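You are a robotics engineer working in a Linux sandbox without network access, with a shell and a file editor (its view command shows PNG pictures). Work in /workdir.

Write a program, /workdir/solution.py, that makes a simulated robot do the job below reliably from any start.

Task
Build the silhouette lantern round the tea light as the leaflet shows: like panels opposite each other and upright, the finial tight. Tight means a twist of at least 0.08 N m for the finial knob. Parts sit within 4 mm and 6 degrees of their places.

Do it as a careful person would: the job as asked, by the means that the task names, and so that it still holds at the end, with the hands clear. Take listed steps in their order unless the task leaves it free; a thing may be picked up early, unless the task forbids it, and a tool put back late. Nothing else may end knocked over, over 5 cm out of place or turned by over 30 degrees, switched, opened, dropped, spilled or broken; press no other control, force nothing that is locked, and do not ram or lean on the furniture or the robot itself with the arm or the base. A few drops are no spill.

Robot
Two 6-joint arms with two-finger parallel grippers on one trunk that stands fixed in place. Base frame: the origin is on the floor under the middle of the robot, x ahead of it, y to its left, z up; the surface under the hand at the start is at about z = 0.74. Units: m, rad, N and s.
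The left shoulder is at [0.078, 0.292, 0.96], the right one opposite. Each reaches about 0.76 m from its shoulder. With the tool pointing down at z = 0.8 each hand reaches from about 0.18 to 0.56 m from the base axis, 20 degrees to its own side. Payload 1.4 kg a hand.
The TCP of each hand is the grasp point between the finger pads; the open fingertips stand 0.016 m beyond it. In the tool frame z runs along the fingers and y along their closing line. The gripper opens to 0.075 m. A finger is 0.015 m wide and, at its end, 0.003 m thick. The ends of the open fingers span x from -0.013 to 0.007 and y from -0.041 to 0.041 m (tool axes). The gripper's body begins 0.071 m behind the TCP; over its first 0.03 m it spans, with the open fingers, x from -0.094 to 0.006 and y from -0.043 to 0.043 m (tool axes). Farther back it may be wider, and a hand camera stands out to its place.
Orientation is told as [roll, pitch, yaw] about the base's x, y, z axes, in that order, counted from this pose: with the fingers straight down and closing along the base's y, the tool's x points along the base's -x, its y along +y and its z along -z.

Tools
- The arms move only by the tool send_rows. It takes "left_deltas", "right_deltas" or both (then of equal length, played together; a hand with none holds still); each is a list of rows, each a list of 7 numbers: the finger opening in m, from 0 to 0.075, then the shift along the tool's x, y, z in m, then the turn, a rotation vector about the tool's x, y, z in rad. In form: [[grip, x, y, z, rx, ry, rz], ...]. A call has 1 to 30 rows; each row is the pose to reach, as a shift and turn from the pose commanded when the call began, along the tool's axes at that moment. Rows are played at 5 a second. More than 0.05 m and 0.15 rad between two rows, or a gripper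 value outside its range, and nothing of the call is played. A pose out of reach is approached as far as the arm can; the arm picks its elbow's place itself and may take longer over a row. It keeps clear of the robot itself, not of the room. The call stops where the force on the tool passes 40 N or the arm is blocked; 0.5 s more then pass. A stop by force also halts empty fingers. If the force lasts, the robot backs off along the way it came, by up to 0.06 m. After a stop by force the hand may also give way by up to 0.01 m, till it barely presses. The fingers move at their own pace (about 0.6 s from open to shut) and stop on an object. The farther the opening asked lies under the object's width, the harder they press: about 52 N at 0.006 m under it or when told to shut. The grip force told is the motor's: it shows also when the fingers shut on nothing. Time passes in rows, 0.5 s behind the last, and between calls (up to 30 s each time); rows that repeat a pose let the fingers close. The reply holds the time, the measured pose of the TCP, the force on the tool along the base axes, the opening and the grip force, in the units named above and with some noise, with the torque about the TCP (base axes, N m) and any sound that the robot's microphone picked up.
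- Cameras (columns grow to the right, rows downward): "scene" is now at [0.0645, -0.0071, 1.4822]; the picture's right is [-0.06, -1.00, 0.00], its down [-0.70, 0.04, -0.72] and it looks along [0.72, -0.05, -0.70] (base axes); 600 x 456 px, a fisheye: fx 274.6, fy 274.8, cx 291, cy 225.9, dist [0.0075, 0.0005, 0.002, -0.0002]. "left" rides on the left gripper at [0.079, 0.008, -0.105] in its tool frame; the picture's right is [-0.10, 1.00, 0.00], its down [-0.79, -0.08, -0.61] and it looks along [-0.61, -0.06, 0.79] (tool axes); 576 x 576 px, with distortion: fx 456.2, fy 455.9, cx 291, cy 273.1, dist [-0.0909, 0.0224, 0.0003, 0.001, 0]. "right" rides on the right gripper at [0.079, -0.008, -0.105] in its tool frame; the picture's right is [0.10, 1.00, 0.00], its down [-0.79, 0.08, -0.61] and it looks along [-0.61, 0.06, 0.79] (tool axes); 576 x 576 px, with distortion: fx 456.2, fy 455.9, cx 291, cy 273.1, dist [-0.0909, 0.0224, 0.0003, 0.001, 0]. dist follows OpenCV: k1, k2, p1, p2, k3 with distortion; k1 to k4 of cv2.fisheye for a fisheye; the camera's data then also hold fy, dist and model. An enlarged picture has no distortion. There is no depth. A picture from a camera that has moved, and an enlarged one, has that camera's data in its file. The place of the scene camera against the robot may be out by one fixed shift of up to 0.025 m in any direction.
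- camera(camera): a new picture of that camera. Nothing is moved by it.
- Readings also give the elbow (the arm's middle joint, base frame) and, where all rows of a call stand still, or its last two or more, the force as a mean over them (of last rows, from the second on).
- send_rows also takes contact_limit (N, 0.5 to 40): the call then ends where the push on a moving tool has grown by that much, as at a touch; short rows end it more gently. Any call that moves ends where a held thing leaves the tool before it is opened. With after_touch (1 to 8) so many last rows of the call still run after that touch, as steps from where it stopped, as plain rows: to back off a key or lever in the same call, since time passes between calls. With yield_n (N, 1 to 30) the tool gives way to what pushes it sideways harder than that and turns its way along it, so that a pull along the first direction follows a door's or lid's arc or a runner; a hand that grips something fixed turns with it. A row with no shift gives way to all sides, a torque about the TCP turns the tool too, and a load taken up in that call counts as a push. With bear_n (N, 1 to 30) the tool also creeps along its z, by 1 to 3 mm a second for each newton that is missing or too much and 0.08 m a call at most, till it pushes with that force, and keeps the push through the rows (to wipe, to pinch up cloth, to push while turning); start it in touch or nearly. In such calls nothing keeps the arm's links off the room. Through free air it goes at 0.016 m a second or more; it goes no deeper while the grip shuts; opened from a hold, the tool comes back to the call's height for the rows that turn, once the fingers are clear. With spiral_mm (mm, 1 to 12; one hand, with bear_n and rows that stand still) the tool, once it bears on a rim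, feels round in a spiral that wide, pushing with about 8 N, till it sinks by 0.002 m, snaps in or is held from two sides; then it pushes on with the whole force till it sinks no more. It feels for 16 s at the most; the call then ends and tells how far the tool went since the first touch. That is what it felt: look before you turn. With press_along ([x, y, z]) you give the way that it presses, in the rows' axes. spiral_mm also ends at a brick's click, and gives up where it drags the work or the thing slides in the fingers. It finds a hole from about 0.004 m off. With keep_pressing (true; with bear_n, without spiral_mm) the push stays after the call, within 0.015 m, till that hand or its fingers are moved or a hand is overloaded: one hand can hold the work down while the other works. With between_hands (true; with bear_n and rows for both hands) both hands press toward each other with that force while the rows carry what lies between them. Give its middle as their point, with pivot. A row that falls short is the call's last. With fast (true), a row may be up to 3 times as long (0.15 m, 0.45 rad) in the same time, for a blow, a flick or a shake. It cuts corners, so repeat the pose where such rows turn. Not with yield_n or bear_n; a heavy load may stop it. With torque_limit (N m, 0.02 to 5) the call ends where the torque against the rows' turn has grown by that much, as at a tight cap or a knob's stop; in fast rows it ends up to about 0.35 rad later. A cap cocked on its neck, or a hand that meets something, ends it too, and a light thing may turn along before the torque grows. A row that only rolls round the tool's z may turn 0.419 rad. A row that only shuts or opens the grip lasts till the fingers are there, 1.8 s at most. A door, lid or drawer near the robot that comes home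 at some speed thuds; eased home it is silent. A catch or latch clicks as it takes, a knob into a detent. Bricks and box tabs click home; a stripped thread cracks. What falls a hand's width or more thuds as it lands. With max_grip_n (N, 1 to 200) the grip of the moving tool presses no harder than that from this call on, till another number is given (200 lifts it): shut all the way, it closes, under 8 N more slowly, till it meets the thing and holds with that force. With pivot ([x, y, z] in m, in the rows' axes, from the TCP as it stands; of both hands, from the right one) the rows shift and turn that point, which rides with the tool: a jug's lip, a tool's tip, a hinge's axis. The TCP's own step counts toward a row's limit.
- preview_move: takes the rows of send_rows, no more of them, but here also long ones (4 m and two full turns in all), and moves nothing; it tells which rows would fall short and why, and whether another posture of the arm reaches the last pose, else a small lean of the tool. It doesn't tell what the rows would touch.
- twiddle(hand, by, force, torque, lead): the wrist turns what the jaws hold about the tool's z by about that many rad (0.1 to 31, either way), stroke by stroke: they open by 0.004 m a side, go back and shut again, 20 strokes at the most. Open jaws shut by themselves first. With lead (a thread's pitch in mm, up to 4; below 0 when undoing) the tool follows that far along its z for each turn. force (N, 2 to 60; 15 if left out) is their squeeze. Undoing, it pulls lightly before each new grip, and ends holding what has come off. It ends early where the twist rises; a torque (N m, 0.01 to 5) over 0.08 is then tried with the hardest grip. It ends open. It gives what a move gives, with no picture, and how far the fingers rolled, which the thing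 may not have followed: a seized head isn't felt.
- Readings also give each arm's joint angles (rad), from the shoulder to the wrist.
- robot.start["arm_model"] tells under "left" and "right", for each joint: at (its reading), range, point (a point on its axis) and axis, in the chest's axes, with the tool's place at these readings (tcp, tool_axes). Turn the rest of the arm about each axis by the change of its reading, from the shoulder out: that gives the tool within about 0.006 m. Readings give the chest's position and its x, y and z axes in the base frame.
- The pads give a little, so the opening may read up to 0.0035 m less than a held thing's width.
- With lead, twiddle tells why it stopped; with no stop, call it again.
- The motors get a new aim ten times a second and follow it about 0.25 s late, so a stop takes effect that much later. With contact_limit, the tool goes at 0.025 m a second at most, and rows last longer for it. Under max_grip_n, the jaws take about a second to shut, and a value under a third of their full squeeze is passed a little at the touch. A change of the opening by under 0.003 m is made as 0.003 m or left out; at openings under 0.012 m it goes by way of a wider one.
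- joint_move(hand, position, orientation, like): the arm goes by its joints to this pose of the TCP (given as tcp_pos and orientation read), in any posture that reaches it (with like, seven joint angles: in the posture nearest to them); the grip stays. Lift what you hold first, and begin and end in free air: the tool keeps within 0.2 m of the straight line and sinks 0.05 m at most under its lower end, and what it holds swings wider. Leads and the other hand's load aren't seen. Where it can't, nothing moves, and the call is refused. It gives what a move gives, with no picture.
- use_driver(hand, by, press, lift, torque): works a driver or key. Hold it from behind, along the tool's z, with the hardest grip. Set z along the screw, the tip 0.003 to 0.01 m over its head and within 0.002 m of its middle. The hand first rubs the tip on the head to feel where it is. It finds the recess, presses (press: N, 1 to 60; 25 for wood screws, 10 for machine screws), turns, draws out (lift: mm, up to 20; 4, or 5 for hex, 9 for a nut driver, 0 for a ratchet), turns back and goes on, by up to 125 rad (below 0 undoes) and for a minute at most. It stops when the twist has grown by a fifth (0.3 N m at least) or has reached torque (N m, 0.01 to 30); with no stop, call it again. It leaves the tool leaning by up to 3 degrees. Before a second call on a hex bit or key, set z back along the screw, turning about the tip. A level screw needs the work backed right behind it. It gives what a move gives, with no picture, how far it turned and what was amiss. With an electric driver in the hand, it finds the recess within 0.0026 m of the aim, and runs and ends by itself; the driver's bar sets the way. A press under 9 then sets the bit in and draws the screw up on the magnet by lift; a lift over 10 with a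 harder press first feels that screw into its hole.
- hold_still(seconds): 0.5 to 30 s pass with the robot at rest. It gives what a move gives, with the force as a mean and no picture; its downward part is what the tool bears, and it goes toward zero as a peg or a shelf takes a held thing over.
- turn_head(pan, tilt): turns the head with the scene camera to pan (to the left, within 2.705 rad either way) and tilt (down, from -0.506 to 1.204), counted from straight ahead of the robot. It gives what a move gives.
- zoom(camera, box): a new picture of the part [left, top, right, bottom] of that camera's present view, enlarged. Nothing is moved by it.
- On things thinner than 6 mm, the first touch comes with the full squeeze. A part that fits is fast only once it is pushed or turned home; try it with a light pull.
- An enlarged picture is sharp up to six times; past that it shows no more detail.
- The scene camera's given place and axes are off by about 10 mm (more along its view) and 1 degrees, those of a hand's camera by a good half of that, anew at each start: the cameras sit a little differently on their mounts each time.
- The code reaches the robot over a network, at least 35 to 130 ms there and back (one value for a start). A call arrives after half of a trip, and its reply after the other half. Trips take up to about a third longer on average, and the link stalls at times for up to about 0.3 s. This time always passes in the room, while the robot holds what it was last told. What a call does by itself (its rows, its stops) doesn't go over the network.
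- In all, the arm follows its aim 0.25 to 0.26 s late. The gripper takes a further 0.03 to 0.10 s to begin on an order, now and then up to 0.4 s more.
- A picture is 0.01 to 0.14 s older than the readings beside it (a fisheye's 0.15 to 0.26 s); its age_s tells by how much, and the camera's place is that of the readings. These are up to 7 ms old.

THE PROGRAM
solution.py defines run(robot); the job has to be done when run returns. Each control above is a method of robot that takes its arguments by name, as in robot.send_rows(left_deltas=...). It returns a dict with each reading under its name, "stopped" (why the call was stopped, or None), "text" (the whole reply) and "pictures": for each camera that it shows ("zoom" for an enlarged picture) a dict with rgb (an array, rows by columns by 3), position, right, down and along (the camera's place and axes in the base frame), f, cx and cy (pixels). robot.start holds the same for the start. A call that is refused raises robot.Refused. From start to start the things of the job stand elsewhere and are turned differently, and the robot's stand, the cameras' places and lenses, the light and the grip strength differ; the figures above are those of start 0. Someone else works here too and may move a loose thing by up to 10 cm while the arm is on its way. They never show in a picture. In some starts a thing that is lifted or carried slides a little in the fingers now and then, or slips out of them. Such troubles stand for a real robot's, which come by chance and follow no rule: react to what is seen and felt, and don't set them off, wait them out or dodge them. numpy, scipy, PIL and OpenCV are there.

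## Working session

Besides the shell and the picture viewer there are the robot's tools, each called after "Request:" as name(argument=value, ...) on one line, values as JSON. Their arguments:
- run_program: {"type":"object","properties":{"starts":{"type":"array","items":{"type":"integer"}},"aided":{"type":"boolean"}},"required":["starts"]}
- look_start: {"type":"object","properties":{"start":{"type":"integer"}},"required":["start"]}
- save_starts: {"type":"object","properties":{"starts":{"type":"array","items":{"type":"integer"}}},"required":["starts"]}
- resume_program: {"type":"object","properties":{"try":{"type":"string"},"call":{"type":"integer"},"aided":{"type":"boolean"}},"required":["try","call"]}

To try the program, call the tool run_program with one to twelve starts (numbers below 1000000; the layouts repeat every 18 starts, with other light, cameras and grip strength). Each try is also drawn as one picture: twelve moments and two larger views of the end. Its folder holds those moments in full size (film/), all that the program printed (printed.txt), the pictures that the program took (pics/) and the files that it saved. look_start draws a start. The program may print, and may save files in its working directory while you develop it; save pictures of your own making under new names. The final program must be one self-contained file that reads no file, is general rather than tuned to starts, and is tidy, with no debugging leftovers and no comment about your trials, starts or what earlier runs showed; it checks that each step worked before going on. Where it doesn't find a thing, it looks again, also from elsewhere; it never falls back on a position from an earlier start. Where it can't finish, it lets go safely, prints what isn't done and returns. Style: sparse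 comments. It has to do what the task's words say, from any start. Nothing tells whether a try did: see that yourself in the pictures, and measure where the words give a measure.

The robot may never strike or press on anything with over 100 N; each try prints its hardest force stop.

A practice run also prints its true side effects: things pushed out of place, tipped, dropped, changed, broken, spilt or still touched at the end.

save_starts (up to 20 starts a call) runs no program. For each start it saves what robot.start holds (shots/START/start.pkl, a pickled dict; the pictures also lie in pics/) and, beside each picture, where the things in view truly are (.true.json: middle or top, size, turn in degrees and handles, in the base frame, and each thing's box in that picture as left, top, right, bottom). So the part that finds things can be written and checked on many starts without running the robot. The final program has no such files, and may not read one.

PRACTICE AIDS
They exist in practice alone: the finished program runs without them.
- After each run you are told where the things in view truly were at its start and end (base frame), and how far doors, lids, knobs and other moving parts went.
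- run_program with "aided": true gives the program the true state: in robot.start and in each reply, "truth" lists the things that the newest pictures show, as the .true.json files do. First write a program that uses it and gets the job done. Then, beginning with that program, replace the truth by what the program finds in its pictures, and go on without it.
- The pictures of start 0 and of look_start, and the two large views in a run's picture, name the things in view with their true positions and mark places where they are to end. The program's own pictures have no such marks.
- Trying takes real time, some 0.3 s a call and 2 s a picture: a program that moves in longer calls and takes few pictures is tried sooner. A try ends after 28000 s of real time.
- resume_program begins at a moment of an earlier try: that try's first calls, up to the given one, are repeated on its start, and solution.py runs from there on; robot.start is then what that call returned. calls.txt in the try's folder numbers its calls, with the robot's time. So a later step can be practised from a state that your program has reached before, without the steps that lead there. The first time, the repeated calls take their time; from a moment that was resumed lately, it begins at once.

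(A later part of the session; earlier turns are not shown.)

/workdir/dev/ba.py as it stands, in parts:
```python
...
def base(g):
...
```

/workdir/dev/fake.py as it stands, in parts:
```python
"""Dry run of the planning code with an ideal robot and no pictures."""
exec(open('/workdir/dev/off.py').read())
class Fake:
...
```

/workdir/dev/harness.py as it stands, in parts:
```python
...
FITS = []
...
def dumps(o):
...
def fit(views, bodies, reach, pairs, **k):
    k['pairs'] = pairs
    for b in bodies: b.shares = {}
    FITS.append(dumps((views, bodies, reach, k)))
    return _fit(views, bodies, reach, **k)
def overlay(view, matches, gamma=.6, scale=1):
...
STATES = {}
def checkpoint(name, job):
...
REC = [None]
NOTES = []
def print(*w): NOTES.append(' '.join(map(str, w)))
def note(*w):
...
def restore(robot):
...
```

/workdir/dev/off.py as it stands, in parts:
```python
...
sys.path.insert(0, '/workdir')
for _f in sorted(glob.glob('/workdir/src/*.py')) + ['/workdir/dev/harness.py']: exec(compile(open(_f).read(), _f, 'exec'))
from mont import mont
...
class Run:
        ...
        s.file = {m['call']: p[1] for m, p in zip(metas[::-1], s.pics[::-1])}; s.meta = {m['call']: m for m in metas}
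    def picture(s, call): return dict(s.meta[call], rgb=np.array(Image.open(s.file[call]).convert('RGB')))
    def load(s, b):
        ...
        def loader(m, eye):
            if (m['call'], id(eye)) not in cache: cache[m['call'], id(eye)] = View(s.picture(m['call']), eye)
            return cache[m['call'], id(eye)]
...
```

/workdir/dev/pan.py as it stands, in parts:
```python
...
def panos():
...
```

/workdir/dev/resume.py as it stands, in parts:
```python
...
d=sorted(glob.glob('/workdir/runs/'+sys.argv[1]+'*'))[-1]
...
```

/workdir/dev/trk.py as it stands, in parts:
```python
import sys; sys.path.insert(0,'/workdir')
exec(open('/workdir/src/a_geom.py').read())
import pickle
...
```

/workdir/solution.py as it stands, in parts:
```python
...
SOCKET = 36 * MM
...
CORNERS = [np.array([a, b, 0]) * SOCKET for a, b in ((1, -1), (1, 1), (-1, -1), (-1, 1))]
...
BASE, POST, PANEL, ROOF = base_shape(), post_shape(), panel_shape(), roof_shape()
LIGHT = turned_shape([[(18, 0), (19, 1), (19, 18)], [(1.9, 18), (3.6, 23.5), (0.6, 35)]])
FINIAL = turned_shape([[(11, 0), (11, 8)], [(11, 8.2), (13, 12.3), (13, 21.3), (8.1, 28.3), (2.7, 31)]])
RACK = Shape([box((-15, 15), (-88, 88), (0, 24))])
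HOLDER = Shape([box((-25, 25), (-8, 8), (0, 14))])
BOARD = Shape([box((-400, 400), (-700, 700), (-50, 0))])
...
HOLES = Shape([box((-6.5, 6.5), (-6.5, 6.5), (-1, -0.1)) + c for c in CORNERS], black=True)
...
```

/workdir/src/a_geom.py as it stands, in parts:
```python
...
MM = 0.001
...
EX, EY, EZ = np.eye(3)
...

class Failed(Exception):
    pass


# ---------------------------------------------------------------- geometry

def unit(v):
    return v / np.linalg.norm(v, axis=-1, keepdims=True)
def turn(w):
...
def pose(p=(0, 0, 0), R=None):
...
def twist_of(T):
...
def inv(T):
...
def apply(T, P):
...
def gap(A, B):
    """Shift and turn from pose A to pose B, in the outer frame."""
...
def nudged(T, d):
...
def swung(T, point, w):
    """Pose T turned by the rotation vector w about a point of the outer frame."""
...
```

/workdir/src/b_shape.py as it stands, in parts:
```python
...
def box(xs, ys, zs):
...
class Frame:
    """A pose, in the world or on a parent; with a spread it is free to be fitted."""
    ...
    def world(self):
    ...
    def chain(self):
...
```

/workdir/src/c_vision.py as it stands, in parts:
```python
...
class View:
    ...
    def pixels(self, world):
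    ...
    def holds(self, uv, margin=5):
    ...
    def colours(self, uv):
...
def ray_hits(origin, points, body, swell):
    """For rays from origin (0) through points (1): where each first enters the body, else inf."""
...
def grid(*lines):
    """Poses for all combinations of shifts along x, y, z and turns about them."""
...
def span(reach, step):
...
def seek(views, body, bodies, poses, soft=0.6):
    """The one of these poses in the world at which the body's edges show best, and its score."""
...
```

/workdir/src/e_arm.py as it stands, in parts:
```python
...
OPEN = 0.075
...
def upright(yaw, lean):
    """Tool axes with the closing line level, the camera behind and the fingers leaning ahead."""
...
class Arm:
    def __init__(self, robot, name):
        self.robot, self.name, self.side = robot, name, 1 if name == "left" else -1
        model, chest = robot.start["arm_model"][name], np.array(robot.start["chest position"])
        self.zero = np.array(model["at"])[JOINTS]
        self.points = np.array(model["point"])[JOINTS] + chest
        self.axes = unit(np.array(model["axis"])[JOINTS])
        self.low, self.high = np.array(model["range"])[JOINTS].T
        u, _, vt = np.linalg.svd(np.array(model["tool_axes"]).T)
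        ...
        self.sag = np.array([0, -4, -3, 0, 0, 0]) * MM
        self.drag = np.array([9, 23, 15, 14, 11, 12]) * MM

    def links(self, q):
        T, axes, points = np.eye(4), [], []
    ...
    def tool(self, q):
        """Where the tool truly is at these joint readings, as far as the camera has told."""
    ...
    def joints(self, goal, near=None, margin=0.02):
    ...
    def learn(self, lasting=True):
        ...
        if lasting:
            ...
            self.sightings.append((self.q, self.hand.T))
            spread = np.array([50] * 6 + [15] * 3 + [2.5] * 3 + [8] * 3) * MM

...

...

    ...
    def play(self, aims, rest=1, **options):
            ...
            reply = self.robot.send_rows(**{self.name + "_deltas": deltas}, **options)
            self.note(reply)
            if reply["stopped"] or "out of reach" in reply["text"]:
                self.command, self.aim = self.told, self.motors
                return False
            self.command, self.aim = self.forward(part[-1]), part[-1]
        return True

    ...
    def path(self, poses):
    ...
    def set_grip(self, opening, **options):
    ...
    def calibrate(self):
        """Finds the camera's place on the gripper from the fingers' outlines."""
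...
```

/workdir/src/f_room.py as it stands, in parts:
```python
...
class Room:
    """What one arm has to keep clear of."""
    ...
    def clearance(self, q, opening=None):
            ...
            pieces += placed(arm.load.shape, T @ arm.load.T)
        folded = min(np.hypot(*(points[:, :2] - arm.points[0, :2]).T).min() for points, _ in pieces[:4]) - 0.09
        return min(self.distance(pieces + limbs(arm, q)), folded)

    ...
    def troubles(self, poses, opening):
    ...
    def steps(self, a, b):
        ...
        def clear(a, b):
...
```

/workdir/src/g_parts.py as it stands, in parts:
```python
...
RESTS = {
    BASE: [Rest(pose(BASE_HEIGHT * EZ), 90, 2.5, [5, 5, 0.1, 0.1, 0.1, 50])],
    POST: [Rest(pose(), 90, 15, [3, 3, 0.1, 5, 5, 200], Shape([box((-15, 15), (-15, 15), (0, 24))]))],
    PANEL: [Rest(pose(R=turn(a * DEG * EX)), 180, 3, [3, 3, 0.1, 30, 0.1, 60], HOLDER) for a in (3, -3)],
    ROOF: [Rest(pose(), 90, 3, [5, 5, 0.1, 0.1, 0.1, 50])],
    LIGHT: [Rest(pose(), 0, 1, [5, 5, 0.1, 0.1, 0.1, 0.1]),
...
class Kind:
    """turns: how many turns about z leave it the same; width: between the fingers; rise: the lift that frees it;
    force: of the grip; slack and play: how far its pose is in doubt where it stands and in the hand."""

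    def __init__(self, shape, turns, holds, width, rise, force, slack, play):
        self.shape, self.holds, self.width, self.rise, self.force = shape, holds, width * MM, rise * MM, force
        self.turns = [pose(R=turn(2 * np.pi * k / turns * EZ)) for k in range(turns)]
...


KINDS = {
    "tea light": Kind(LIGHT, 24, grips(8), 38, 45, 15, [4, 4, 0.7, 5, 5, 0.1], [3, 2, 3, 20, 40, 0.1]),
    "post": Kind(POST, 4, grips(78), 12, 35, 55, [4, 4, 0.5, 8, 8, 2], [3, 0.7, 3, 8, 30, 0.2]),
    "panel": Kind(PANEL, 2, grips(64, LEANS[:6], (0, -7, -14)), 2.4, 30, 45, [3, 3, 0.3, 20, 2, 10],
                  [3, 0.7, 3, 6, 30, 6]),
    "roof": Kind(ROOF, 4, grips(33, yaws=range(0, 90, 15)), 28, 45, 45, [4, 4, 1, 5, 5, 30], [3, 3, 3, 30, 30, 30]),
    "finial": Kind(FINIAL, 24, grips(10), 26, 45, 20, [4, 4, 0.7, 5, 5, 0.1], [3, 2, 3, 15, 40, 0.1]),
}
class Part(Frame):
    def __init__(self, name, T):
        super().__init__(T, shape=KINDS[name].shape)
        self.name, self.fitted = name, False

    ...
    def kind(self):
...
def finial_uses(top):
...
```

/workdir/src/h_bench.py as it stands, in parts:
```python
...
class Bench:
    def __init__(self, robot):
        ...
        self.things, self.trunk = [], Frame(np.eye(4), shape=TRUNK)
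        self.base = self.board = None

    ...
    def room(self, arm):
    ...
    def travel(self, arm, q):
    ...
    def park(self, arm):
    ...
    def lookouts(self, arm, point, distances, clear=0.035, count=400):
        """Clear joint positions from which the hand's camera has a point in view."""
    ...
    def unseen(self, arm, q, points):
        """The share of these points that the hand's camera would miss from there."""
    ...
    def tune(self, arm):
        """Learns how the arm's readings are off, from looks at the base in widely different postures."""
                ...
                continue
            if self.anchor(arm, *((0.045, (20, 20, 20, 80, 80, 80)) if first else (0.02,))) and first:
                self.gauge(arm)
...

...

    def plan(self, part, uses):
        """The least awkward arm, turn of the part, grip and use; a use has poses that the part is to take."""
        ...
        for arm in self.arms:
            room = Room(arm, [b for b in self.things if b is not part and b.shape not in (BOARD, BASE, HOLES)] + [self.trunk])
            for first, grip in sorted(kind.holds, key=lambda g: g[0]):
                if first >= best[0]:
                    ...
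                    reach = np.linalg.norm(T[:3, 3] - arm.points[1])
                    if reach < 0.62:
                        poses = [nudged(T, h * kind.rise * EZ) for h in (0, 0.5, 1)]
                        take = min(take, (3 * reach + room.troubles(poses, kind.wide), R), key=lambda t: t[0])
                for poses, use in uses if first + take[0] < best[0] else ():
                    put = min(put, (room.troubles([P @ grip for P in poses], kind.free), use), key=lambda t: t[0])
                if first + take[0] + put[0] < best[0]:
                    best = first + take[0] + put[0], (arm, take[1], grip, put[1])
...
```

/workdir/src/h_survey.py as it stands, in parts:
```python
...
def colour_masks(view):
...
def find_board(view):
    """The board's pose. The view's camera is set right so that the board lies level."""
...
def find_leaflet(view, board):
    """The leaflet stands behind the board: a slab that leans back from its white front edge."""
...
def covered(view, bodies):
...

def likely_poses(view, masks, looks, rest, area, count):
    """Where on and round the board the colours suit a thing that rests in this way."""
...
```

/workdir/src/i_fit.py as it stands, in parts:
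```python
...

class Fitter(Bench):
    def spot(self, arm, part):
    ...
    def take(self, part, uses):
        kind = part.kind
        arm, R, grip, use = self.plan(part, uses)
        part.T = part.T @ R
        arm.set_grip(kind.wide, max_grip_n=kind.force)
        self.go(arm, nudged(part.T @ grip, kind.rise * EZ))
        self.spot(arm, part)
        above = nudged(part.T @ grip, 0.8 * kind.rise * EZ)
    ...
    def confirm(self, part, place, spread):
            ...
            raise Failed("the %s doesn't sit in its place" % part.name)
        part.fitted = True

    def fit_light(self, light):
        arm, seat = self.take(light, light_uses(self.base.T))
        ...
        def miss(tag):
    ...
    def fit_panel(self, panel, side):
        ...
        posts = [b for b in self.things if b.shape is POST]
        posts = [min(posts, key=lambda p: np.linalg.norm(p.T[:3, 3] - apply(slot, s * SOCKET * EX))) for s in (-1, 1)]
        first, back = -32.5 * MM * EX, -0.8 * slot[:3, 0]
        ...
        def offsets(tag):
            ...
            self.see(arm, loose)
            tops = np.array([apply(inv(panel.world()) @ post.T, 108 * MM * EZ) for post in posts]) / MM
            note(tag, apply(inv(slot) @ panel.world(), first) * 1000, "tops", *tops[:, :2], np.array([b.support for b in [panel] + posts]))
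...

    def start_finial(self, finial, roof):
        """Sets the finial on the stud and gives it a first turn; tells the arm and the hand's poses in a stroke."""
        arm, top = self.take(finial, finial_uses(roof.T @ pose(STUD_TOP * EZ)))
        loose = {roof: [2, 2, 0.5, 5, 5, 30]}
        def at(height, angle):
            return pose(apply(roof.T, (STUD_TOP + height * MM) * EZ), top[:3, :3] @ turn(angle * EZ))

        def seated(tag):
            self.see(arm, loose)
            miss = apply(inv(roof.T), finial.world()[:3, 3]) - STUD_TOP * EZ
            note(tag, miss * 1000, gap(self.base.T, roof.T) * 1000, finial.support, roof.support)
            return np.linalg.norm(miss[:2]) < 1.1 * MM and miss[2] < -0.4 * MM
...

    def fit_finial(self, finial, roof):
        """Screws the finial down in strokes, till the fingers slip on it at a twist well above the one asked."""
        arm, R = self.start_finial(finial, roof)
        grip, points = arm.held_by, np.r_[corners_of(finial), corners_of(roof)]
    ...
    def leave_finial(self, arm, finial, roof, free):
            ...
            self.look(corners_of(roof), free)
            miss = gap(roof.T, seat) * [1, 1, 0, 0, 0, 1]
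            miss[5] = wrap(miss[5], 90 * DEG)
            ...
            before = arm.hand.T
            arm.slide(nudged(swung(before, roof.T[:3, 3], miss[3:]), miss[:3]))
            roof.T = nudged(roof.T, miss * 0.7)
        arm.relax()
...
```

View /tmp/a.png

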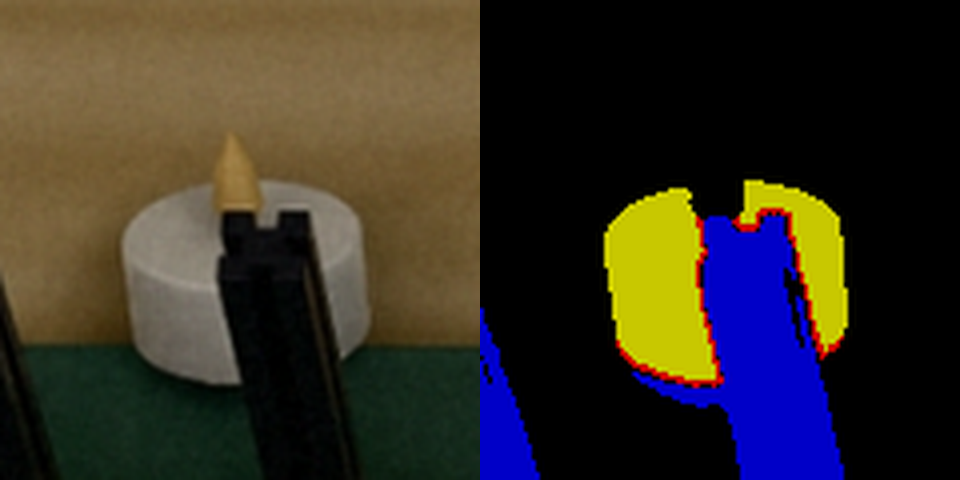

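```bash
cd /workdir && python3 - <<'EOF'
s=open('src/h_survey.py').read()
a=s.index("def likely_poses(")
s=s[:a]+'''def colour_share(view, masks, look, points):
    uv = view.pixels(points)
    at = np.clip(uv.astype(int), 0, view.size - 1)
    return np.minimum((masks[look[0]][at[..., 1], at[..., 0]] * view.holds(uv, 0)).mean(-1) / look[2], 1)


def likely_poses(view, masks, looks, rest, area, count=10):
    """Where on and round the board the colours suit a thing that rests in this way."""
    board, leaflet = area
    xs, ys = (span(half + 0.11, 0.004) for half in BOARD_HALF)
    spots = apply(board, np.stack(np.meshgrid(xs, ys, [0], indexing="ij"), -1)[:, :, 0])
    behind = apply(inv(leaflet), spots)
    yaws, shares, found = np.arange(0, max(rest.period, 1e-6), 3 * rest.step), [], []
    for yaw in yaws:
        share = (behind[..., 0] < -0.01) | (np.abs(behind[..., 1]) > 0.24)
        for look in looks:
            share = share * colour_share(view, masks, look, spots[:, :, None] + apply(rest.T, look[1]) @ turn(yaw * EZ).T)
        shares.append(ndi.gaussian_filter(share, 0.7))
    shares = np.array(shares)
    while len(found) < count and shares.max() > 0.35:
        k, i, j = np.unravel_index(shares.argmax(), shares.shape)
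        found.append(pose(spots[i, j], turn(yaws[k] * EZ)))
        shares[max(k - 1, 0):k + 2, np.linalg.norm(spots - spots[i, j], axis=-1) < 0.014] = 0
    return found


def likeness(view, body, bodies):
    """How well a body that has just been fitted shows in colours and edges, from 0 to 1."""
    share = 1.0
    for look in LOOKS[body.shape]:
        points = apply(body.world(), look[1])
        hidden = [ray_hits(view.eye.world()[:3, 3], points, b, 2 * MM) < 1 for b in bodies if body not in b.chain()]
        shown = ~np.any(hidden, 0)
        share *= colour_share(view, colour_masks(view), look, points[shown]) if shown.mean() > 0.25 else 0
    hits, seen = body.shares.get(view, (0, 0))
    return share ** 0.5 * (seek([view], body, bodies, body.world()[None], 1.2)[1] * seen + hits) / (2 * seen + 24)


def search(view, body, area, known):
    """Moves the body to where it shows best among the known bodies; says whether that is well enough."""
    explained, best = covered(view, [b for b in known if body not in b.chain()]), (0.43, body.T, False)
    masks = {name: np.where(explained, 0.2 + 0.1 * mask, mask) for name, mask in colour_masks(view).items()}
    shifts = grid(span(0.009, 0.0015), span(0.009, 0.0015), [0], [0], [0], [0])
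    for rest in RESTS[body.shape]:
        bodies = known + [body] + [Frame(np.eye(4), parent=body, shape=stand) for stand in [rest.stand] if stand]
        for spot in likely_poses(view, masks, LOOKS[body.shape], rest, area):
            trials = []
            for yaw in span(min(4 * rest.step, rest.period / 2), rest.step):
                body.T = spot @ pose(R=turn(yaw * EZ)) @ rest.T
                trials.append(seek([view], body, bodies, shifts @ body.T, 1.2))
            body.T, body.spread = max(trials, key=lambda t: t[1])[0], rest.spread * MM
            fit([view], bodies, 0.002, [(view, body)])
            body.spread = None
            best = max(best, (likeness(view, body, bodies), body.T, True), key=lambda t: t[0])
    body.quality, body.T, found = best
    return found


def figure_of(view, panel):
    """The butterflies are cut from copper, the firs from brass."""
    (_, frame, _), (_, window, _) = LOOKS[PANEL]
    metal, inside = (view.colours(view.pixels(apply(panel.world(), points))) ** 2 for points in (frame, window))
    paper = inside[inside[:, 2].argmax()]
    panel.ratio = np.median(metal[:, 0] / metal[:, 1]) / (paper[0] / paper[1])
    return "butterfly" if panel.ratio > 1.35 else "fir"


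class Finder(Bench):
    def parts(self, name):
        return [b for b in self.things if isinstance(b, Part) and b.name == name]

    def overview(self):
        for arm in self.arms:
            self.travel(arm, arm.wide)
        return View(panorama(self.robot), self.head)

    def known(self):
        return [b for b in self.bodies() if b.shape not in (BOARD, LEAFLET)]

    def find_more(self, view, name):
        while len(self.parts(name)) < KINDS[name].count:
            part = Part(name, np.eye(4))
            if not search(view, part, self.area, self.known()):
                break
            part.figure = figure_of(view, part) if name == "panel" else None
            note("found", name, part.figure, part.quality, getattr(part, "ratio", 0.0), gap(self.base.T, part.T) * 1000)
            self.things.append(part)

    def first_survey(self):
        """Sets up the world from the scene camera: the board, the leaflet, the base and the parts in their stands."""
        for arm in self.arms:
            arm.jump(arm.wide)
        self.base = Frame(np.eye(4), shape=BASE)
        for pan, tilt in ((0, 1.1), (0, 1.0), (0.25, 1.1), (-0.25, 1.1)):
            self.robot.turn_head(pan=pan, tilt=tilt)
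            view = View(panorama(self.robot))
            board = find_board(view)
            if board is not None:
                leaflet = find_leaflet(view, board)
                self.head, self.area = view.eye, (board, leaflet.T)
                if search(view, self.base, self.area, self.known()):
                    break
        else:
            raise Failed("the base isn't to be seen")
        self.base.T = squared(self.base.T, np.eye(4), 4)
        self.things = [self.base, Frame(np.eye(4), parent=self.base, shape=HOLES), Frame(board, shape=BOARD), leaflet]
        note("base", self.base.quality, twist_of(self.base.T) * 1000, "leaflet", gap(self.base.T, leaflet.T) * 1000)
        for name in ("roof", "post", "panel"):
            self.find_more(view, name)
        self.things += [Frame(pose(p.T[:3, 3], level_axes(p.T)), shape=HOLDER) for p in self.parts("panel")]
        feet = np.array([post.T[:3, 3] for post in self.parts("post")])
        if len(feet) > 1:
            along = np.linalg.svd(feet - feet.mean(0))[2][0]
            self.rack = pose(feet.mean(0), turn(np.arctan2(-along[0], along[1]) * EZ))
            self.things.append(Frame(self.rack, shape=RACK))
        self.find_parts(view)

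    def find_parts(self, view):
        for name in ("roof", "post", "panel", "tea light", "finial"):
            self.find_more(view, name)
        for post in self.parts("post"):
            if post.parent is None and self.rack is not None and abs(apply(inv(self.rack), post.T[:3, 3])[0]) < 0.006:
                post.T = pose(post.T[:3, 3], self.rack[:3, :3])

    def survey(self):
        """Finds the base and all the loose parts anew."""
        view, before = self.overview(), self.base.T
        self.things = [b for b in self.things if not isinstance(b, Part) or b.parent]
        search(view, self.base, self.area, [b for b in self.known() if b is not self.base])
        self.base.T = squared(self.base.T, before, 4)
        note("base moved", self.base.quality, gap(before, self.base.T) * 1000)
        if np.abs(gap(before, self.base.T) * [1, 1, 0, 0, 0, 0.05]).max() < 2 * MM:
            self.base.T = before
        self.find_parts(view)

    def loose(self, name, figure=None):
        """Parts of a kind that are yet to be fitted. Where none is known, the cameras look for one."""
        def found():
            return [p for p in self.parts(name) if not p.fitted and p.figure == figure]

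        if not found():
            self.survey()
        for x, y in ((0.1, 0.25), (0.1, -0.25), (0.1, 0), (-0.1, 0.2), (-0.1, -0.2)):
            if found():
                break
            arm, point = self.arms[y < 0], apply(self.area[0], [x, y, 0])
            patch = point + box((-80, 0, 80), (-80, 0, 80), (20,))
            for q in sorted(self.lookouts(arm, point, (0.25, 0.4)), key=lambda q: self.unseen(arm, q, patch))[:1]:
                self.travel(arm, q)
                self.find_more(arm.view(patch, 0.05), name)
        if not found():
            raise Failed("the %s isn't to be seen" % name)
        return found()
'''
s=s.replace("DBG=[]\n","")
open('src/h_survey.py','w').write(s)

s=open('src/a_geom.py').read()
s+='''

def level_axes(T):
    return turn(np.arctan2(T[1, 0], T[0, 0]) * EZ)


def squared(T, like, turns):
    """Pose T, turned about its z by whole parts of a turn to come nearest to another."""
    return max((T @ pose(R=turn(2 * np.pi * k / turns * EZ)) for k in range(turns)), key=lambda P: P[:3, 0] @ like[:3, 0])
'''
open('src/a_geom.py','w').write(s)

s=open('src/g_parts.py').read()
s=s.replace('''    """turns: how many''','''    """count: in the kit; turns: how many''').replace("def __init__(self, shape, turns, holds, width, rise, force, slack, play):\n","def __init__(self, shape, count, turns, holds, width, rise, force, slack, play):\n        self.count = count\n")
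s=s.replace("Kind(LIGHT, ","Kind(LIGHT, 1, ").replace("Kind(POST, ","Kind(POST, 4, ").replace("Kind(PANEL, ","Kind(PANEL, 4, ").replace("Kind(ROOF, ","Kind(ROOF, 1, ").replace("Kind(FINIAL, ","Kind(FINIAL, 1, ")
s=s.replace("self.name, self.fitted = name, False","self.name, self.figure, self.fitted = name, None, False")
open('src/g_parts.py','w').write(s)

s=open('src/e_arm.py').read()
s=s.replace("        self.drag = np.array([9, 23, 15, 14, 11, 12]) * MM\n","        self.drag = np.array([9, 23, 15, 14, 11, 12]) * MM\n        self.wide = self.joints(pose([0.17, self.side * 0.58, 1.0], upright(self.side, 0)))\n")
s=s.replace("[15] * 3 + [2.5]","[20] * 3 + [2.5]")
s=s.replace('''            self.note(reply)
            if reply["stopped"]''','''            self.note(reply)
            if self.load and self.width < max(self.load.kind.width - 6 * MM, 0.5 * MM):
                self.command, self.aim = self.told, self.motors
                raise Dropped("the %s has slipped out of the fingers" % self.load.name)
            if reply["stopped"]''')
open('src/e_arm.py','w').write(s)
s=open('src/a_geom.py').read()
s=s.replace('''class Failed(Exception):
    pass
''','''class Failed(Exception):
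    pass


class Dropped(Failed):
    pass
''')
open('src/a_geom.py','w').write(s)
s=open('src/f_room.py').read()
s=s.replace("arm.points[0, :2]).T).min()","arm.points[0, :2] - arm.errors[6:8]).T).min()")
open('src/f_room.py','w').write(s)
s=open('src/h_bench.py').read()
s=s.replace("self.base = self.board = None","self.base = self.head = self.area = self.rack = None").replace("((0.045, (20, 20, 20, 80, 80, 80))","((0.06, (25, 25, 25, 80, 80, 80))")
s=s.replace("if reach < 0.62:","if reach < 0.62 and abs(T[2, 1]) < 0.13:")
open('src/h_bench.py','w').write(s)

s=open('src/i_fit.py').read()
s=s.replace("class Fitter(Bench):","class Fitter(Finder):")
s=s.replace('''        kind = part.kind
        arm, R, grip, use = self.plan(part, uses)
''','''        kind = part.kind
        for arm in self.arms:
            if arm.load is part:
                return arm, self.best_use(self.open_room(arm, part), part, inv(part.T), uses)[1]
        arm, R, grip, use = self.plan(part, uses)
''')
s=s.replace('''        part.fitted = True

    def fit_light''','''        part.T, part.parent, part.fitted = inv(self.base.T) @ part.T, self.base, True

    def fit_light''')
s=s.replace("np.linalg.norm(p.T[:3, 3] - apply(slot, s * SOCKET * EX))","np.linalg.norm(p.world()[:3, 3] - apply(slot, s * SOCKET * EX))").replace("inv(panel.world()) @ post.T,","inv(panel.world()) @ post.world(),")
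a=s.index("    def start_finial(")
t=s[a:]
t=t.replace("finial_uses(roof.T @","finial_uses(roof.world() @").replace("pose(apply(roof.T, (STUD","pose(apply(roof.world(), (STUD").replace("apply(inv(roof.T), finial","apply(inv(roof.world()), finial").replace("gap(self.base.T, roof.T)","twist_of(roof.T)")
t=t.replace("miss = gap(roof.T, seat) *","miss = gap(roof.world(), seat) *").replace("swung(before, roof.T[:3, 3], miss[3:])","swung(before, roof.world()[:3, 3], miss[3:])").replace("roof.T = nudged(roof.T, miss * 0.7)","roof.T = inv(self.base.T) @ nudged(roof.world(), miss * 0.7)")
t=t.replace("def start_finial(self, finial, roof):","def start_finial(self, finial, roof):").replace('''    def fit_finial(self, finial, roof):
        """Screws the finial down in strokes, till the fingers slip on it at a twist well above the one asked."""
''','''    def fit_finial(self, finial):
        """Screws the finial down in strokes, till the fingers slip on it at a twist well above the one asked."""
        roof, = self.parts("roof")
''')
s=s[:a]+t
open('src/i_fit.py','w').write(s)

s=open('src/h_bench.py').read()
s=s.replace('''    def plan(self, part, uses):''','''    def open_room(self, arm, part):
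        return Room(arm, [b for b in self.things if b is not part and b.shape not in (BOARD, BASE, HOLES)] + [self.trunk])

    def best_use(self, room, part, grip, uses):
        costs = [(room.troubles([P @ grip for P in poses], part.kind.free), use) for poses, use in uses]
        return min(costs, key=lambda t: t[0])

    def plan(self, part, uses):''')
s=s.replace('''            room = Room(arm, [b for b in self.things if b is not part and b.shape not in (BOARD, BASE, HOLES)] + [self.trunk])
            for first''','''            room = self.open_room(arm, part)
            for first''')
s=s.replace('''                for poses, use in uses if first + take[0] < best[0] else ():
                    put = min(put, (room.troubles([P @ grip for P in poses], kind.free), use), key=lambda t: t[0])
''','''                if first + take[0] < best[0]:
                    put = self.best_use(room, part, grip, uses)
''')
open('src/h_bench.py','w').write(s)
open('src/j_run.py','w').write('''

# ---------------------------------------------------------------- the job

class Job(Fitter):
    def __init__(self, robot):
        super().__init__(robot)
        self.steps = [("tea light", None, "fit_light", ())]
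        self.steps += [("post", None, "fit_post", (corner,)) for corner in CORNERS]
        self.steps += [("panel", "fir", "fit_panel", (side,)) for side in (EX, -EX)]
        self.steps += [("panel", "butterfly", "fit_panel", (side,)) for side in (EY, -EY)]
        self.steps += [("roof", None, "fit_roof", ()), ("finial", None, "fit_finial", ())]

    def prepare(self):
        self.first_survey()
        for arm in self.arms:
            self.park(arm)
            if not (arm.calibrate() or arm.calibrate()):
                raise Failed("the %s hand's camera doesn't show its fingers" % arm.name)
        for arm in self.arms:
            self.tune(arm)
            note("tuned", len(arm.sightings), arm.lash, arm.errors * 1000)
        self.trunk.T = pose(np.mean([arm.errors[6:9] for arm in self.arms], 0))

    def attempt(self, name, figure, method, place):
        def order(part):
            x, y, _ = part.world()[:3, 3] - self.base.T[:3, 3]
            return part.parent is None, -y if name == "post" else -x

        getattr(self, method)(min(self.loose(name, figure), key=order), *place)

    def recover(self, trouble):
        for arm in self.arms:
            if arm.load and isinstance(trouble, Dropped):
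                self.things.remove(arm.load)
                arm.load = None
                arm.set_grip(OPEN)
        self.survey()

    def build(self):
        while self.steps:
            for left in (2, 1, 0):
                try:
                    self.attempt(*self.steps[0])
                    break
                except Failed as trouble:
                    note("TROUBLE", str(trouble))
                    if not left:
                        raise
                    self.recover(trouble)
            self.steps.pop(0)
        for arm in self.arms:
            self.park(arm)


def run(robot):
    job = Job(robot)
    job.prepare()
    job.build()
''')
open('dev/main.py','w').write('''
_attempt = Job.attempt
def _logged_attempt(s, *a):
    key = '%d' % (11 - len(s.steps))
    while key in STATES: key += '+'
    checkpoint(key, s); return _attempt(s, *a)
Job.attempt = _logged_attempt
_recover = Job.recover
def _logged_recover(s, t):
    STATES['r%d' % s.robot.n] = (s.robot.n, dumps(s)); return _recover(s, t)
Job.recover = _logged_recover
_panorama = panorama
def panorama(robot):
    p = _panorama(robot); Image.fromarray(p['rgb']).save('pano%d.png' % robot.n); p['call'] = 'pano%d' % robot.n; return p
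def dev_main(robot):
    if 'STATE' in globals():
        job = restore(robot)
    else:
        job = Job(robot); job.prepare()
    job.build(); note('DONE', robot.t)
''')
s=open('dev/off.py').read()
s=s.replace("    def picture(s, call): return dict(s.meta[call], rgb=np.array(Image.open(s.file[call]).convert('RGB')))","    def picture(s, call, m=None): return dict(m or s.meta[call], rgb=np.array(Image.open(s.file.get(call) or '%s/%s.png' % (s.dir, call)).convert('RGB')))").replace("s.picture(m['call'])","s.picture(m['call'], m)")
open('dev/off.py','w').write(s)
s=open('dev/harness.py').read()
s=s.replace("    FITS.append(dumps((views, bodies, reach, k)))\n","    if not str(views[0].meta.get('call')).startswith('pano'): FITS.append(dumps((views, bodies, reach, k)))\n")
open('dev/harness.py','w').write(s)
EOF
cat dev/fake.py dev/resume.py
cat > /tmp/t4.py <<'EOF'
import sys; sys.path.insert(0,'/workdir')
from dev.pan import *
import dev.off as O, time
start=pickle.load(open('/workdir/shots/0/start.pkl','rb'))
class R:
    n=0; start=start
    def turn_head(s,**k): pass
O.REC[0]=R()
def jump(s,q): s.q=q; s.hand.T=s.tool(q)
Arm.jump=jump
for name,p,tr in panos():
    if name[-2:] not in sys.argv[1:]: continue
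    p['call']='pano'; O.panorama=lambda r:p; O.NOTES.clear(); t=time.time()
    job=Job(R()); job.first_survey()
    print(name,'%.0fs'%(time.time()-t),' '.join('%s %.2f%s'%((b.figure or b.name)[:3],b.quality,'/%.2f'%b.ratio if b.figure else '') for b in job.things if isinstance(b,Part)))
    pickle.dump(dumps(job.things),open('/tmp/things%s.pkl'%name[-2:],'wb'))
EOF
(python3 /tmp/t4.py 18 21 22 23 28 30 > /tmp/o1 &  python3 /tmp/t4.py 19 25 29 20 31 32; wait; cat /tmp/o1)
```

```text
"""Dry run of the planning code with an ideal robot and no pictures."""
exec(open('/workdir/dev/off.py').read())
class Fake:
    Refused = RuntimeError
    def __init__(s, n):
        s.start = pickle.load(open('/workdir/shots/%d/start.pkl' % n, 'rb')); s.n = 0; s.t = 0
        s.truth = []
        for f in glob.glob('/workdir/shots/%d/pics/*.true.json' % n):
            for t in json.load(open(f))['things']:
                if not any(u['name'] == t['name'] and u['centre'] == t['centre'] for u in s.truth): s.truth.append(t)
def ideal(n):
    rb = Fake(n); REC[0] = rb; job = Fitter(rb); from_truth(job)
    for a in job.arms: put(a, a.joints(pose([.24, a.side * .42, 1.0], upright(0, 0))))
    return job
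def put(a, q): a.q = q; a.hand.T = a.tool(q)
if __name__ == '__main__':
  for n in map(int, sys.argv[1:]):
    try: job = ideal(n)
    except KeyError as e: print(n, 'missing', e); continue
    B = job.base.T; t = time.time(); out = []
    for a in job.arms: out.append(len(job.lookouts(a, B[:3, 3], (.22, .42), .049)))
    todo = [(job.light, light_uses(B))] + [(p, post_uses(B, c)) for p, c in zip(job.posts[::-1], CORNERS)] + [(p, panel_uses(B, s)) for p, s in zip(job.panels, (EX, -EX, EY, -EY))] + [(job.roof, roof_uses(B)), (job.finial, finial_uses(B @ pose(.136 * EZ)))]
    for p, uses in todo:
        try:
            a, R, G, use = job.plan(p, uses); out.append('%s%d' % (a.name[0], round(np.arctan2(np.hypot(G[0, 2], G[1, 2]), -G[2, 2]) / DEG)))
        except Failed: out.append('FAIL'); use = uses[0][1]
        p.T = nudged(use[0], -.02 * EZ) if p.name == 'post' else use
    print(n, B[:2, 3], *out, '%.0fs' % (time.time() - t))
import sys,pickle,glob,base64,zlib,os
d=sorted(glob.glob('/workdir/runs/'+sys.argv[1]+'*'))[-1]
S=pickle.load(open(d+'/log.pkl','rb'))['states']
if len(sys.argv)<4: print({k:v[0] for k,v in S.items()}); sys.exit()
open('/tmp/state.py','w').write('STATE = %r\n'%base64.b64encode(zlib.compress(pickle.dumps(S[sys.argv[2]]))))
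os.system('/workdir/build.sh /tmp/state.py '+' '.join(sys.argv[3:])); print(os.path.basename(d),'call',S[sys.argv[2]][0])
   0 f0 base 0.85 [431.7  19.2 775.1   0.   -0.   -1.5] leaflet [181.  -82.7 -35.1   5.8 261.8 -41.3]
   0 f0 found roof None 0.7 0.0 [-106.7 -145.7  -26.1   -0.    -0.    97.1]
   0 f0 found post None 0.75 0.0 [ 55.6 133.5 -26.1   2.8   0.5  29.8]
   0 f0 found post None 0.69 0.0 [ 55.5 178.8 -26.1   3.4   1.2  26.7]
   0 f0 found post None 0.68 0.0 [  55.7  269.   -26.1    0.3   -0.6 1584.3]
   0 f0 found post None 0.67 0.0 [ 55.7 223.9 -26.1   1.6   0.8   9.4]
   0 f0 found panel butterfly 0.84 1.62 [  -4.6 -150.9  -26.1  -47.9  -47.9 1569.2]
   0 f0 found panel fir 0.83 1.19 [  86.5 -151.2  -26.1  -54.   -49.3 1565.5]
   0 f0 found panel butterfly 0.78 1.74 [  85.6 -251.4  -26.1  -44.7  -44.7 1568.9]
   0 f0 found panel fir 0.77 1.15 [  -4.5 -251.5  -26.1  -50.6  -50.5 1572.5]
   0 f0 found tea light None 0.58 0.0 [-87.7  92.3 -26.1  -0.    0.    1.5]
   0 f0 found finial None 0.69 0.0 [-140.1  -20.2  -26.1   -0.     0.     1.5]
016_start19 33s roo 0.70 pos 0.75 pos 0.69 pos 0.68 pos 0.67 but 0.84/1.62 fir 0.83/1.19 but 0.78/1.74 fir 0.77/1.15 tea 0.58 fin 0.69
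   0 f0 base 0.84 [475.2  37.  775.1   0.   -0.   -2.5] leaflet [169.3 -77.6 -35.1   8.7 261.7 -61.1]
   0 f0 found roof None 0.65 0.0 [ -97.3 -241.5  -26.1   -0.     0.  1150.6]
   0 f0 found post None 0.73 0.0 [ 55.5 133.3 -26.1   2.5  -0.1  36.4]
   0 f0 found post None 0.71 0.0 [ 55.6 178.6 -26.1   3.1   1.   43.9]
   0 f0 found post None 0.7 0.0 [  56.2  268.9  -26.1   -0.    -0.6 1591. ]
   0 f0 found post None 0.66 0.0 [ 55.9 223.7 -26.1   1.6   0.3  28. ]
   0 f0 found panel butterfly 0.84 1.56 [  -4.6 -150.6  -26.6  -50.7  -50.4 1567.7]
   0 f0 found panel fir 0.81 1.23 [  85.9 -150.9  -26.6  -46.8  -46.1 1560.8]
   0 f0 found panel butterfly 0.79 1.39 [  -4.6 -251.   -26.7  -54.2  -53.3 1570. ]
   0 f0 found panel butterfly 0.71 1.75 [  85.7 -251.2  -26.1  -50.6  -50.5 1569.9]
   0 f0 found tea light None 0.58 0.0 [-114.9   11.4  -26.1   -0.     0.     2.5]
   0 f0 found finial None 0.6 0.0 [ 15.9 215.3 -26.1  -0.    0.    2.5]
016_start20 33s roo 0.65 pos 0.73 pos 0.71 pos 0.70 pos 0.66 but 0.84/1.56 fir 0.81/1.23 but 0.79/1.39 but 0.71/1.75 tea 0.58 fin 0.60
   0 f0 base 0.83 [ 416.3 -110.8  775.1   -0.    -0.     1.3] leaflet [ 155.8 -119.4  -35.1    1.6  261.8  -14.5]
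   0 f0 found roof None 0.73 0.0 [ -93.2 -145.9  -26.1    0.     0.   -83.7]
   0 f0 found post None 0.76 0.0 [ 55.2 133.4 -26.1   5.   -0.3  -3.8]
   0 f0 found post None 0.74 0.0 [ 55.1 178.7 -26.1   4.2   0.4  -3.5]
   0 f0 found post None 0.73 0.0 [ 54.9 269.4 -26.1   4.7   0.9  26.3]
   0 f0 found post None 0.61 0.0 [ 60.5 225.5 -26.1   4.1   0.2 503.7]
   0 f0 found panel fir 0.78 1.12 [  -3.9 -251.3  -26.1  -53.7  -53.6 1573. ]
   0 f0 found panel fir 0.77 1.11 [  86.6 -150.7  -26.5  -46.6  -46.6 1569.8]
   0 f0 found panel butterfly 0.76 1.72 [  86.3 -250.9  -25.9  -50.   -50.  1570.5]
   0 f0 found panel butterfly 0.76 1.89 [  -3.6 -151.1  -26.6  -52.6  -52.6 1567.7]
   0 f0 found tea light None 0.62 0.0 [124.4 246.4 -28.5   2.8 424.1  -2. ]
   0 f0 found finial None 0.61 0.0 [ 97.3 320.1 -26.1   0.    0.   -1.3]
017_start25 32s roo 0.73 pos 0.76 pos 0.74 pos 0.73 pos 0.61 fir 0.78/1.12 fir 0.77/1.11 but 0.76/1.72 but 0.76/1.89 tea 0.62 fin 0.61
   0 f0 base 0.88 [432.5 -64.2 775.1  -0.   -0.   -0.1] leaflet [181.6 -24.4 -35.1 -12.4 261.6  94.4]
   0 f0 found roof None 0.66 0.0 [ -96.6 -279.1  -26.1    0.     0.    66.2]
   0 f0 found post None 0.75 0.0 [ 54.4 223.4 -26.1   0.   -0.6  40.4]
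   0 f0 found post None 0.63 0.0 [ 54.4 268.3 -26.1  -1.4  -1.6  30.3]
   0 f0 found post None 0.61 0.0 [ 50.8 176.9 -26.1  -3.8  -1.   31.9]
   0 f0 found post None 0.58 0.0 [ 60.7 133.9 -26.1  -2.3  -0.3 329.1]
   0 f0 found panel fir 0.83 1.08 [  86.8 -150.9  -26.6  -47.4  -47.4 1571.3]
   0 f0 found panel butterfly 0.77 1.65 [  86.9 -251.4  -26.1  -49.3  -49.2 1571.5]
   0 f0 found panel butterfly 0.76 1.41 [  -3.7 -251.2  -26.1  -54.5  -54.4 1572.5]
   0 f0 found panel butterfly 0.76 1.68 [  -3.9 -150.8  -26.6  -51.   -51.  1571.5]
   0 f0 found tea light None 0.6 0.0 [-135.8  115.2  -26.1    0.     0.     0.1]
   0 f0 found finial None 0.5 0.0 [118.2 302.7 -26.1   0.    0.    0.1]
017_start29 32s roo 0.66 pos 0.75 pos 0.63 pos 0.61 pos 0.58 fir 0.83/1.08 but 0.77/1.65 but 0.76/1.41 but 0.76/1.68 tea 0.60 fin 0.50
   0 f0 base 0.87 [427.3 -32.6 775.1   0.   -0.    1.5] leaflet [145.1  27.  -35.1   1.6 261.8 -15.4]
   0 f0 found roof None 0.74 0.0 [-105.1 -190.6  -26.1   -0.     0.  1570.2]
   0 f0 found post None 0.73 0.0 [ 55.1 178.7 -26.1   3.4   0.4  33.6]
   0 f0 found post None 0.7 0.0 [ 55.1 268.9 -26.1   0.9  -0.5  -3.2]
   0 f0 found post None 0.68 0.0 [ 54.9 224.2 -26.1   6.4   1.4  42.2]
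   0 f0 found post None 0.59 0.0 [ 58.4 134.  -26.1   2.5   0.8  -2.3]
   0 f0 found panel fir 0.8 1.2 [  86.7 -150.6  -26.1  -51.9  -51.9 1569. ]
   0 f0 found panel butterfly 0.78 1.76 [  -3.5 -151.   -26.   -62.   -56.9 1566.8]
   0 f0 found panel fir 0.77 1.16 [  -3.9 -250.8  -26.1  -55.3  -55.  1578.3]
   0 f0 found panel butterfly 0.76 1.71 [  86.4 -250.9  -26.6  -46.6  -46.7 1571.2]
   0 f0 found tea light None 0.62 0.0 [-129.7   25.8  -26.1    0.     0.    -1.5]
017_start31 34s roo 0.74 pos 0.73 pos 0.70 pos 0.68 pos 0.59 fir 0.80/1.20 but 0.78/1.76 fir 0.77/1.16 but 0.76/1.71 tea 0.62
   0 f0 base 0.86 [381.7 -12.5 775.1  -0.   -0.   -4.4] leaflet [177.4 -16.3 -35.1   8.5 261.7 -55.7]
   0 f0 found roof None 0.72 0.0 [-106.1 -190.7  -26.1   -0.     0.  1572.2]
   0 f0 found post None 0.74 0.0 [ 55.9 133.3 -26.1   1.5  -0.4  18.5]
   0 f0 found post None 0.7 0.0 [ 56.3 268.8 -26.1  -1.   -0.5 -10.8]
   0 f0 found post None 0.7 0.0 [ 56.  178.7 -26.1   2.7  -0.1  12.7]
   0 f0 found post None 0.68 0.0 [ 56.1 223.6 -26.1  -0.2   0.3 -10.7]
   0 f0 found panel fir 0.83 1.15 [  86.2 -151.3  -26.6  -45.5  -44.9 1570.3]
   0 f0 found panel fir 0.8 1.19 [  -5.3 -251.6  -26.1  -46.1  -46.1 1568.1]
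   0 f0 found panel butterfly 0.77 1.73 [  85.8 -251.8  -26.2  -47.1  -47.  1571.1]
   0 f0 found panel butterfly 0.7 1.67 [  -5.2 -151.   -26.5  -41.2  -40.7 1568.5]
   0 f0 found tea light None 0.58 0.0 [-113.9  229.5  -26.1    0.     0.     4.4]
   0 f0 found finial None 0.68 0.0 [ 14.  199.1 -26.1   0.    0.    4.4]
017_start32 36s roo 0.72 pos 0.74 pos 0.70 pos 0.70 pos 0.68 fir 0.83/1.15 fir 0.80/1.19 but 0.77/1.73 but 0.70/1.67 tea 0.58 fin 0.68
   0 f0 base 0.87 [376.7  28.9 775.1   0.   -0.    4.9] leaflet [177.5 -49.  -35.1 -18.8 261.3 133. ]
   0 f0 found roof None 0.71 0.0 [ -92.5 -206.   -26.1   -0.     0.  1048.2]
   0 f0 found post None 0.73 0.0 [ 54.8 133.4 -26.1   1.5  -0.3  12.3]
   0 f0 found post None 0.71 0.0 [ 54.6 223.3 -26.1  -1.   -0.3 -14.4]
   0 f0 found post None 0.69 0.0 [ 54.2 268.1 -26.1  -1.1  -1.2  -9.2]
   0 f0 found post None 0.67 0.0 [ 54.7 178.2 -26.1  -1.2  -0.8 -10.4]
   0 f0 found panel fir 0.84 1.09 [  87.5 -150.6  -26.   -60.5  -50.6 1565.8]
   0 f0 found panel butterfly 0.82 1.75 [  -4.3 -150.5  -26.1  -45.   -45.  1568.7]
   0 f0 found panel butterfly 0.78 1.7 [  86.9 -250.5  -26.1  -46.6  -46.6 1570.1]
   0 f0 found panel fir 0.77 1.17 [  -3.9 -250.8  -26.6  -42.9  -43.2 1569.9]
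   0 f0 found tea light None 0.6 0.0 [ -3.  289.7 -26.1  -0.    0.   -4.9]
   0 f0 found finial None 0.67 0.0 [-121.9  164.9  -26.1   -0.     0.    -4.9]
016_start18 34s roo 0.71 pos 0.73 pos 0.71 pos 0.69 pos 0.67 fir 0.84/1.09 but 0.82/1.75 but 0.78/1.70 fir 0.77/1.17 tea 0.60 fin 0.67
   0 f0 base 0.87 [386.4  92.6 775.1   0.   -0.    2.1] leaflet [ 178.7    2.7  -35.1   19.8  261.3 -154.8]
   0 f0 found roof None 0.71 0.0 [ -91.6 -135.5  -26.    -0.     0.    20.3]
   0 f0 found post None 0.71 0.0 [ 54.5 178.3 -26.1   1.3   1.4  -1. ]
   0 f0 found post None 0.71 0.0 [ 54.6 268.4 -26.1  -1.5  -1.2 -16.5]
   0 f0 found post None 0.71 0.0 [  54.7  223.2  -26.1   -0.9   -0.3 1562.8]
   0 f0 found post None 0.7 0.0 [  54.8  133.2  -26.1    0.7   -0.8 1558.2]
   0 f0 found panel fir 0.84 1.01 [  86.9 -150.1  -26.6  -46.2  -46.3 1569.6]
   0 f0 found panel butterfly 0.84 1.65 [  -3.5 -150.4  -26.   -52.5  -52.4 1572.9]
   0 f0 found panel butterfly 0.83 1.6 [  87.  -250.3  -26.1  -48.1  -48.  1571.8]
   0 f0 found panel fir 0.78 1.13 [  -3.2 -250.7  -26.1  -52.7  -52.6 1572.9]
   0 f0 found tea light None 0.59 0.0 [-36.2 321.  -26.1  -0.    0.   -2.1]
   0 f0 found finial None 0.67 0.0 [-109.2  -21.3  -26.1   -0.     0.    -2.1]
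016_start21 34s roo 0.71 pos 0.71 pos 0.71 pos 0.71 pos 0.70 fir 0.84/1.01 but 0.84/1.65 but 0.83/1.60 fir 0.78/1.13 tea 0.59 fin 0.67
   0 f0 base 0.89 [375.9 -64.1 775.1  -0.   -0.   -2.7] leaflet [181.5 -90.2 -35.1  -6.4 261.8  53.8]
   0 f0 found roof None 0.73 0.0 [-105.5 -190.3  -26.1   -0.     0.  1571.3]
   0 f0 found post None 0.74 0.0 [ 55.4 132.8 -26.1   0.5  -0.5  -3.5]
   0 f0 found post None 0.74 0.0 [ 55.4 178.3 -26.1   2.5  -0.1  28.8]
   0 f0 found post None 0.7 0.0 [  55.8  268.3  -26.1   -1.1   -1.1 1568.8]
   0 f0 found post None 0.68 0.0 [ 55.4 223.5 -26.1   3.3   0.9  35.8]
   0 f0 found panel fir 0.78 1.14 [  85.8 -150.9  -26.1  -49.8  -49.7 1571.6]
   0 f0 found panel fir 0.77 1.14 [  -4.5 -251.   -26.1  -56.3  -56.1 1572.3]
   0 f0 found panel butterfly 0.77 1.7 [  85.7 -251.3  -26.1  -50.   -49.8 1574.6]
   0 f0 found panel butterfly 0.76 1.77 [  -4.3 -150.9  -26.6  -53.6  -53.4 1571.3]
   0 f0 found tea light None 0.54 0.0 [-33.6 225.8 -26.1   0.    0.    2.7]
   0 f0 found finial None 0.66 0.0 [-87.7 263.  -26.1   0.    0.    2.7]
016_start22 33s roo 0.73 pos 0.74 pos 0.74 pos 0.70 pos 0.68 fir 0.78/1.14 fir 0.77/1.14 but 0.77/1.70 but 0.76/1.77 tea 0.54 fin 0.66
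   0 f0 base 0.87 [365.6  94.7 775.1   0.   -0.   -2.5] leaflet [ 178.7   96.2  -35.1   18.8  261.3 -137.8]
   0 f0 found roof None 0.76 0.0 [ -96.8 -263.3  -26.    -0.    -0.   306.3]
   0 f0 found post None 0.73 0.0 [ 55.6 133.7 -26.1   5.3   2.7   4.7]
   0 f0 found post None 0.71 0.0 [ 55.8 179.  -26.1   4.3   2.3  -1. ]
   0 f0 found post None 0.71 0.0 [ 56.2 270.  -26.1   2.9   3.1   6.3]
   0 f0 found post None 0.71 0.0 [ 56.1 224.5 -26.1   3.3   2.9   1.6]
   0 f0 found panel fir 0.85 1.02 [  88.2 -150.9  -25.9  -67.5  -67.5 1568.6]
   0 f0 found panel butterfly 0.84 1.45 [  -4.7 -150.8  -26.5  -42.1  -41.8 1569.5]
   0 f0 found panel butterfly 0.83 1.65 [  85.8 -251.2  -26.6  -45.1  -44.9 1571. ]
   0 f0 found panel fir 0.79 1.27 [  -4.8 -251.3  -26.6  -43.3  -43.  1571.2]
   0 f0 found tea light None 0.6 0.0 [ -1.5 236.1 -26.1  -0.    0.    2.5]
   0 f0 found finial None 0.7 0.0 [-124.3   93.8  -26.1   -0.     0.     2.5]
016_start23 32s roo 0.76 pos 0.73 pos 0.71 pos 0.71 pos 0.71 fir 0.85/1.02 but 0.84/1.45 but 0.83/1.65 fir 0.79/1.27 tea 0.60 fin 0.70
   0 f0 base 0.87 [464.7 -64.8 775.1  -0.   -0.   -1.2] leaflet [181.   50.7 -35.1  -6.8 261.8  53.8]
   0 f0 found roof None 0.64 0.0 [ -80.7 -228.1  -26.1   -0.     0.  1661.7]
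   0 f0 found post None 0.74 0.0 [ 55.6 178.7 -26.1   3.   -0.    6.4]
   0 f0 found post None 0.73 0.0 [ 55.6 133.5 -26.1   3.4   0.1   9.2]
   0 f0 found post None 0.72 0.0 [ 55.8 269.6 -26.1   3.1   0.6  25.9]
   0 f0 found post None 0.6 0.0 [ 60.1 225.8 -26.1   2.9  -0.3 619.5]
   0 f0 found panel fir 0.81 1.15 [  86.2 -151.   -26.1  -49.   -49.  1568.7]
   0 f0 found panel butterfly 0.77 1.75 [  -4.5 -150.9  -26.1  -52.3  -52.4 1567.5]
   0 f0 found panel fir 0.77 1.25 [  -4.6 -251.4  -26.1  -53.8  -53.8 1568.9]
   0 f0 found panel butterfly 0.75 1.7 [  86.2 -251.8  -26.1  -54.3  -49.6 1563.5]
   0 f0 found tea light None 0.6 0.0 [-134.   181.2  -26.1    0.     0.     1.2]
   0 f0 found finial None 0.64 0.0 [109.5 317.2 -26.1   0.    0.    1.2]
017_start28 32s roo 0.64 pos 0.74 pos 0.73 pos 0.72 pos 0.60 fir 0.81/1.15 but 0.77/1.75 fir 0.77/1.25 but 0.75/1.70 tea 0.60 fin 0.64
   0 f0 base 0.88 [486.5 -84.6 775.1  -0.   -0.   -3.2] leaflet [174.9  11.4 -35.1  12.9 261.6 -91.1]
   0 f0 found roof None 0.74 0.0 [ -83.4 -162.4  -26.1   -0.     0.  1291.4]
   0 f0 found post None 0.74 0.0 [ 55.2 133.6 -26.1   2.2  -0.7  25.3]
   0 f0 found post None 0.73 0.0 [ 55.  268.5 -26.1  -1.1  -0.7  43.6]
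   0 f0 found post None 0.6 0.0 [ 59.4 224.4 -26.1  -3.7  -1.1  19.8]
   0 f0 found post None 0.58 0.0 [ 61.  179.4 -26.1  -2.7   0.4 389.1]
   0 f0 found panel fir 0.78 1.11 [  86.3 -151.1  -26.1  -46.5  -46.5 1567.3]
   0 f0 found panel butterfly 0.78 2.21 [  -4.4 -150.9  -26.6  -48.4  -48.  1568.6]
   0 f0 found panel fir 0.76 1.12 [  -3.9 -251.5  -26.6  -52.3  -51.5 1572.6]
   0 f0 found panel butterfly 0.74 1.68 [  86.5 -251.7  -26.1  -47.7  -47.5 1574. ]
   0 f0 found tea light None 0.6 0.0 [-99.7  52.4 -26.1   0.    0.    3.2]
   0 f0 found finial None 0.66 0.0 [  8.6 121.7 -26.1   0.    0.    3.2]
017_start30 35s roo 0.74 pos 0.74 pos 0.73 pos 0.60 pos 0.58 fir 0.78/1.11 but 0.78/2.21 fir 0.76/1.12 but 0.74/1.68 tea 0.60 fin 0.66
```

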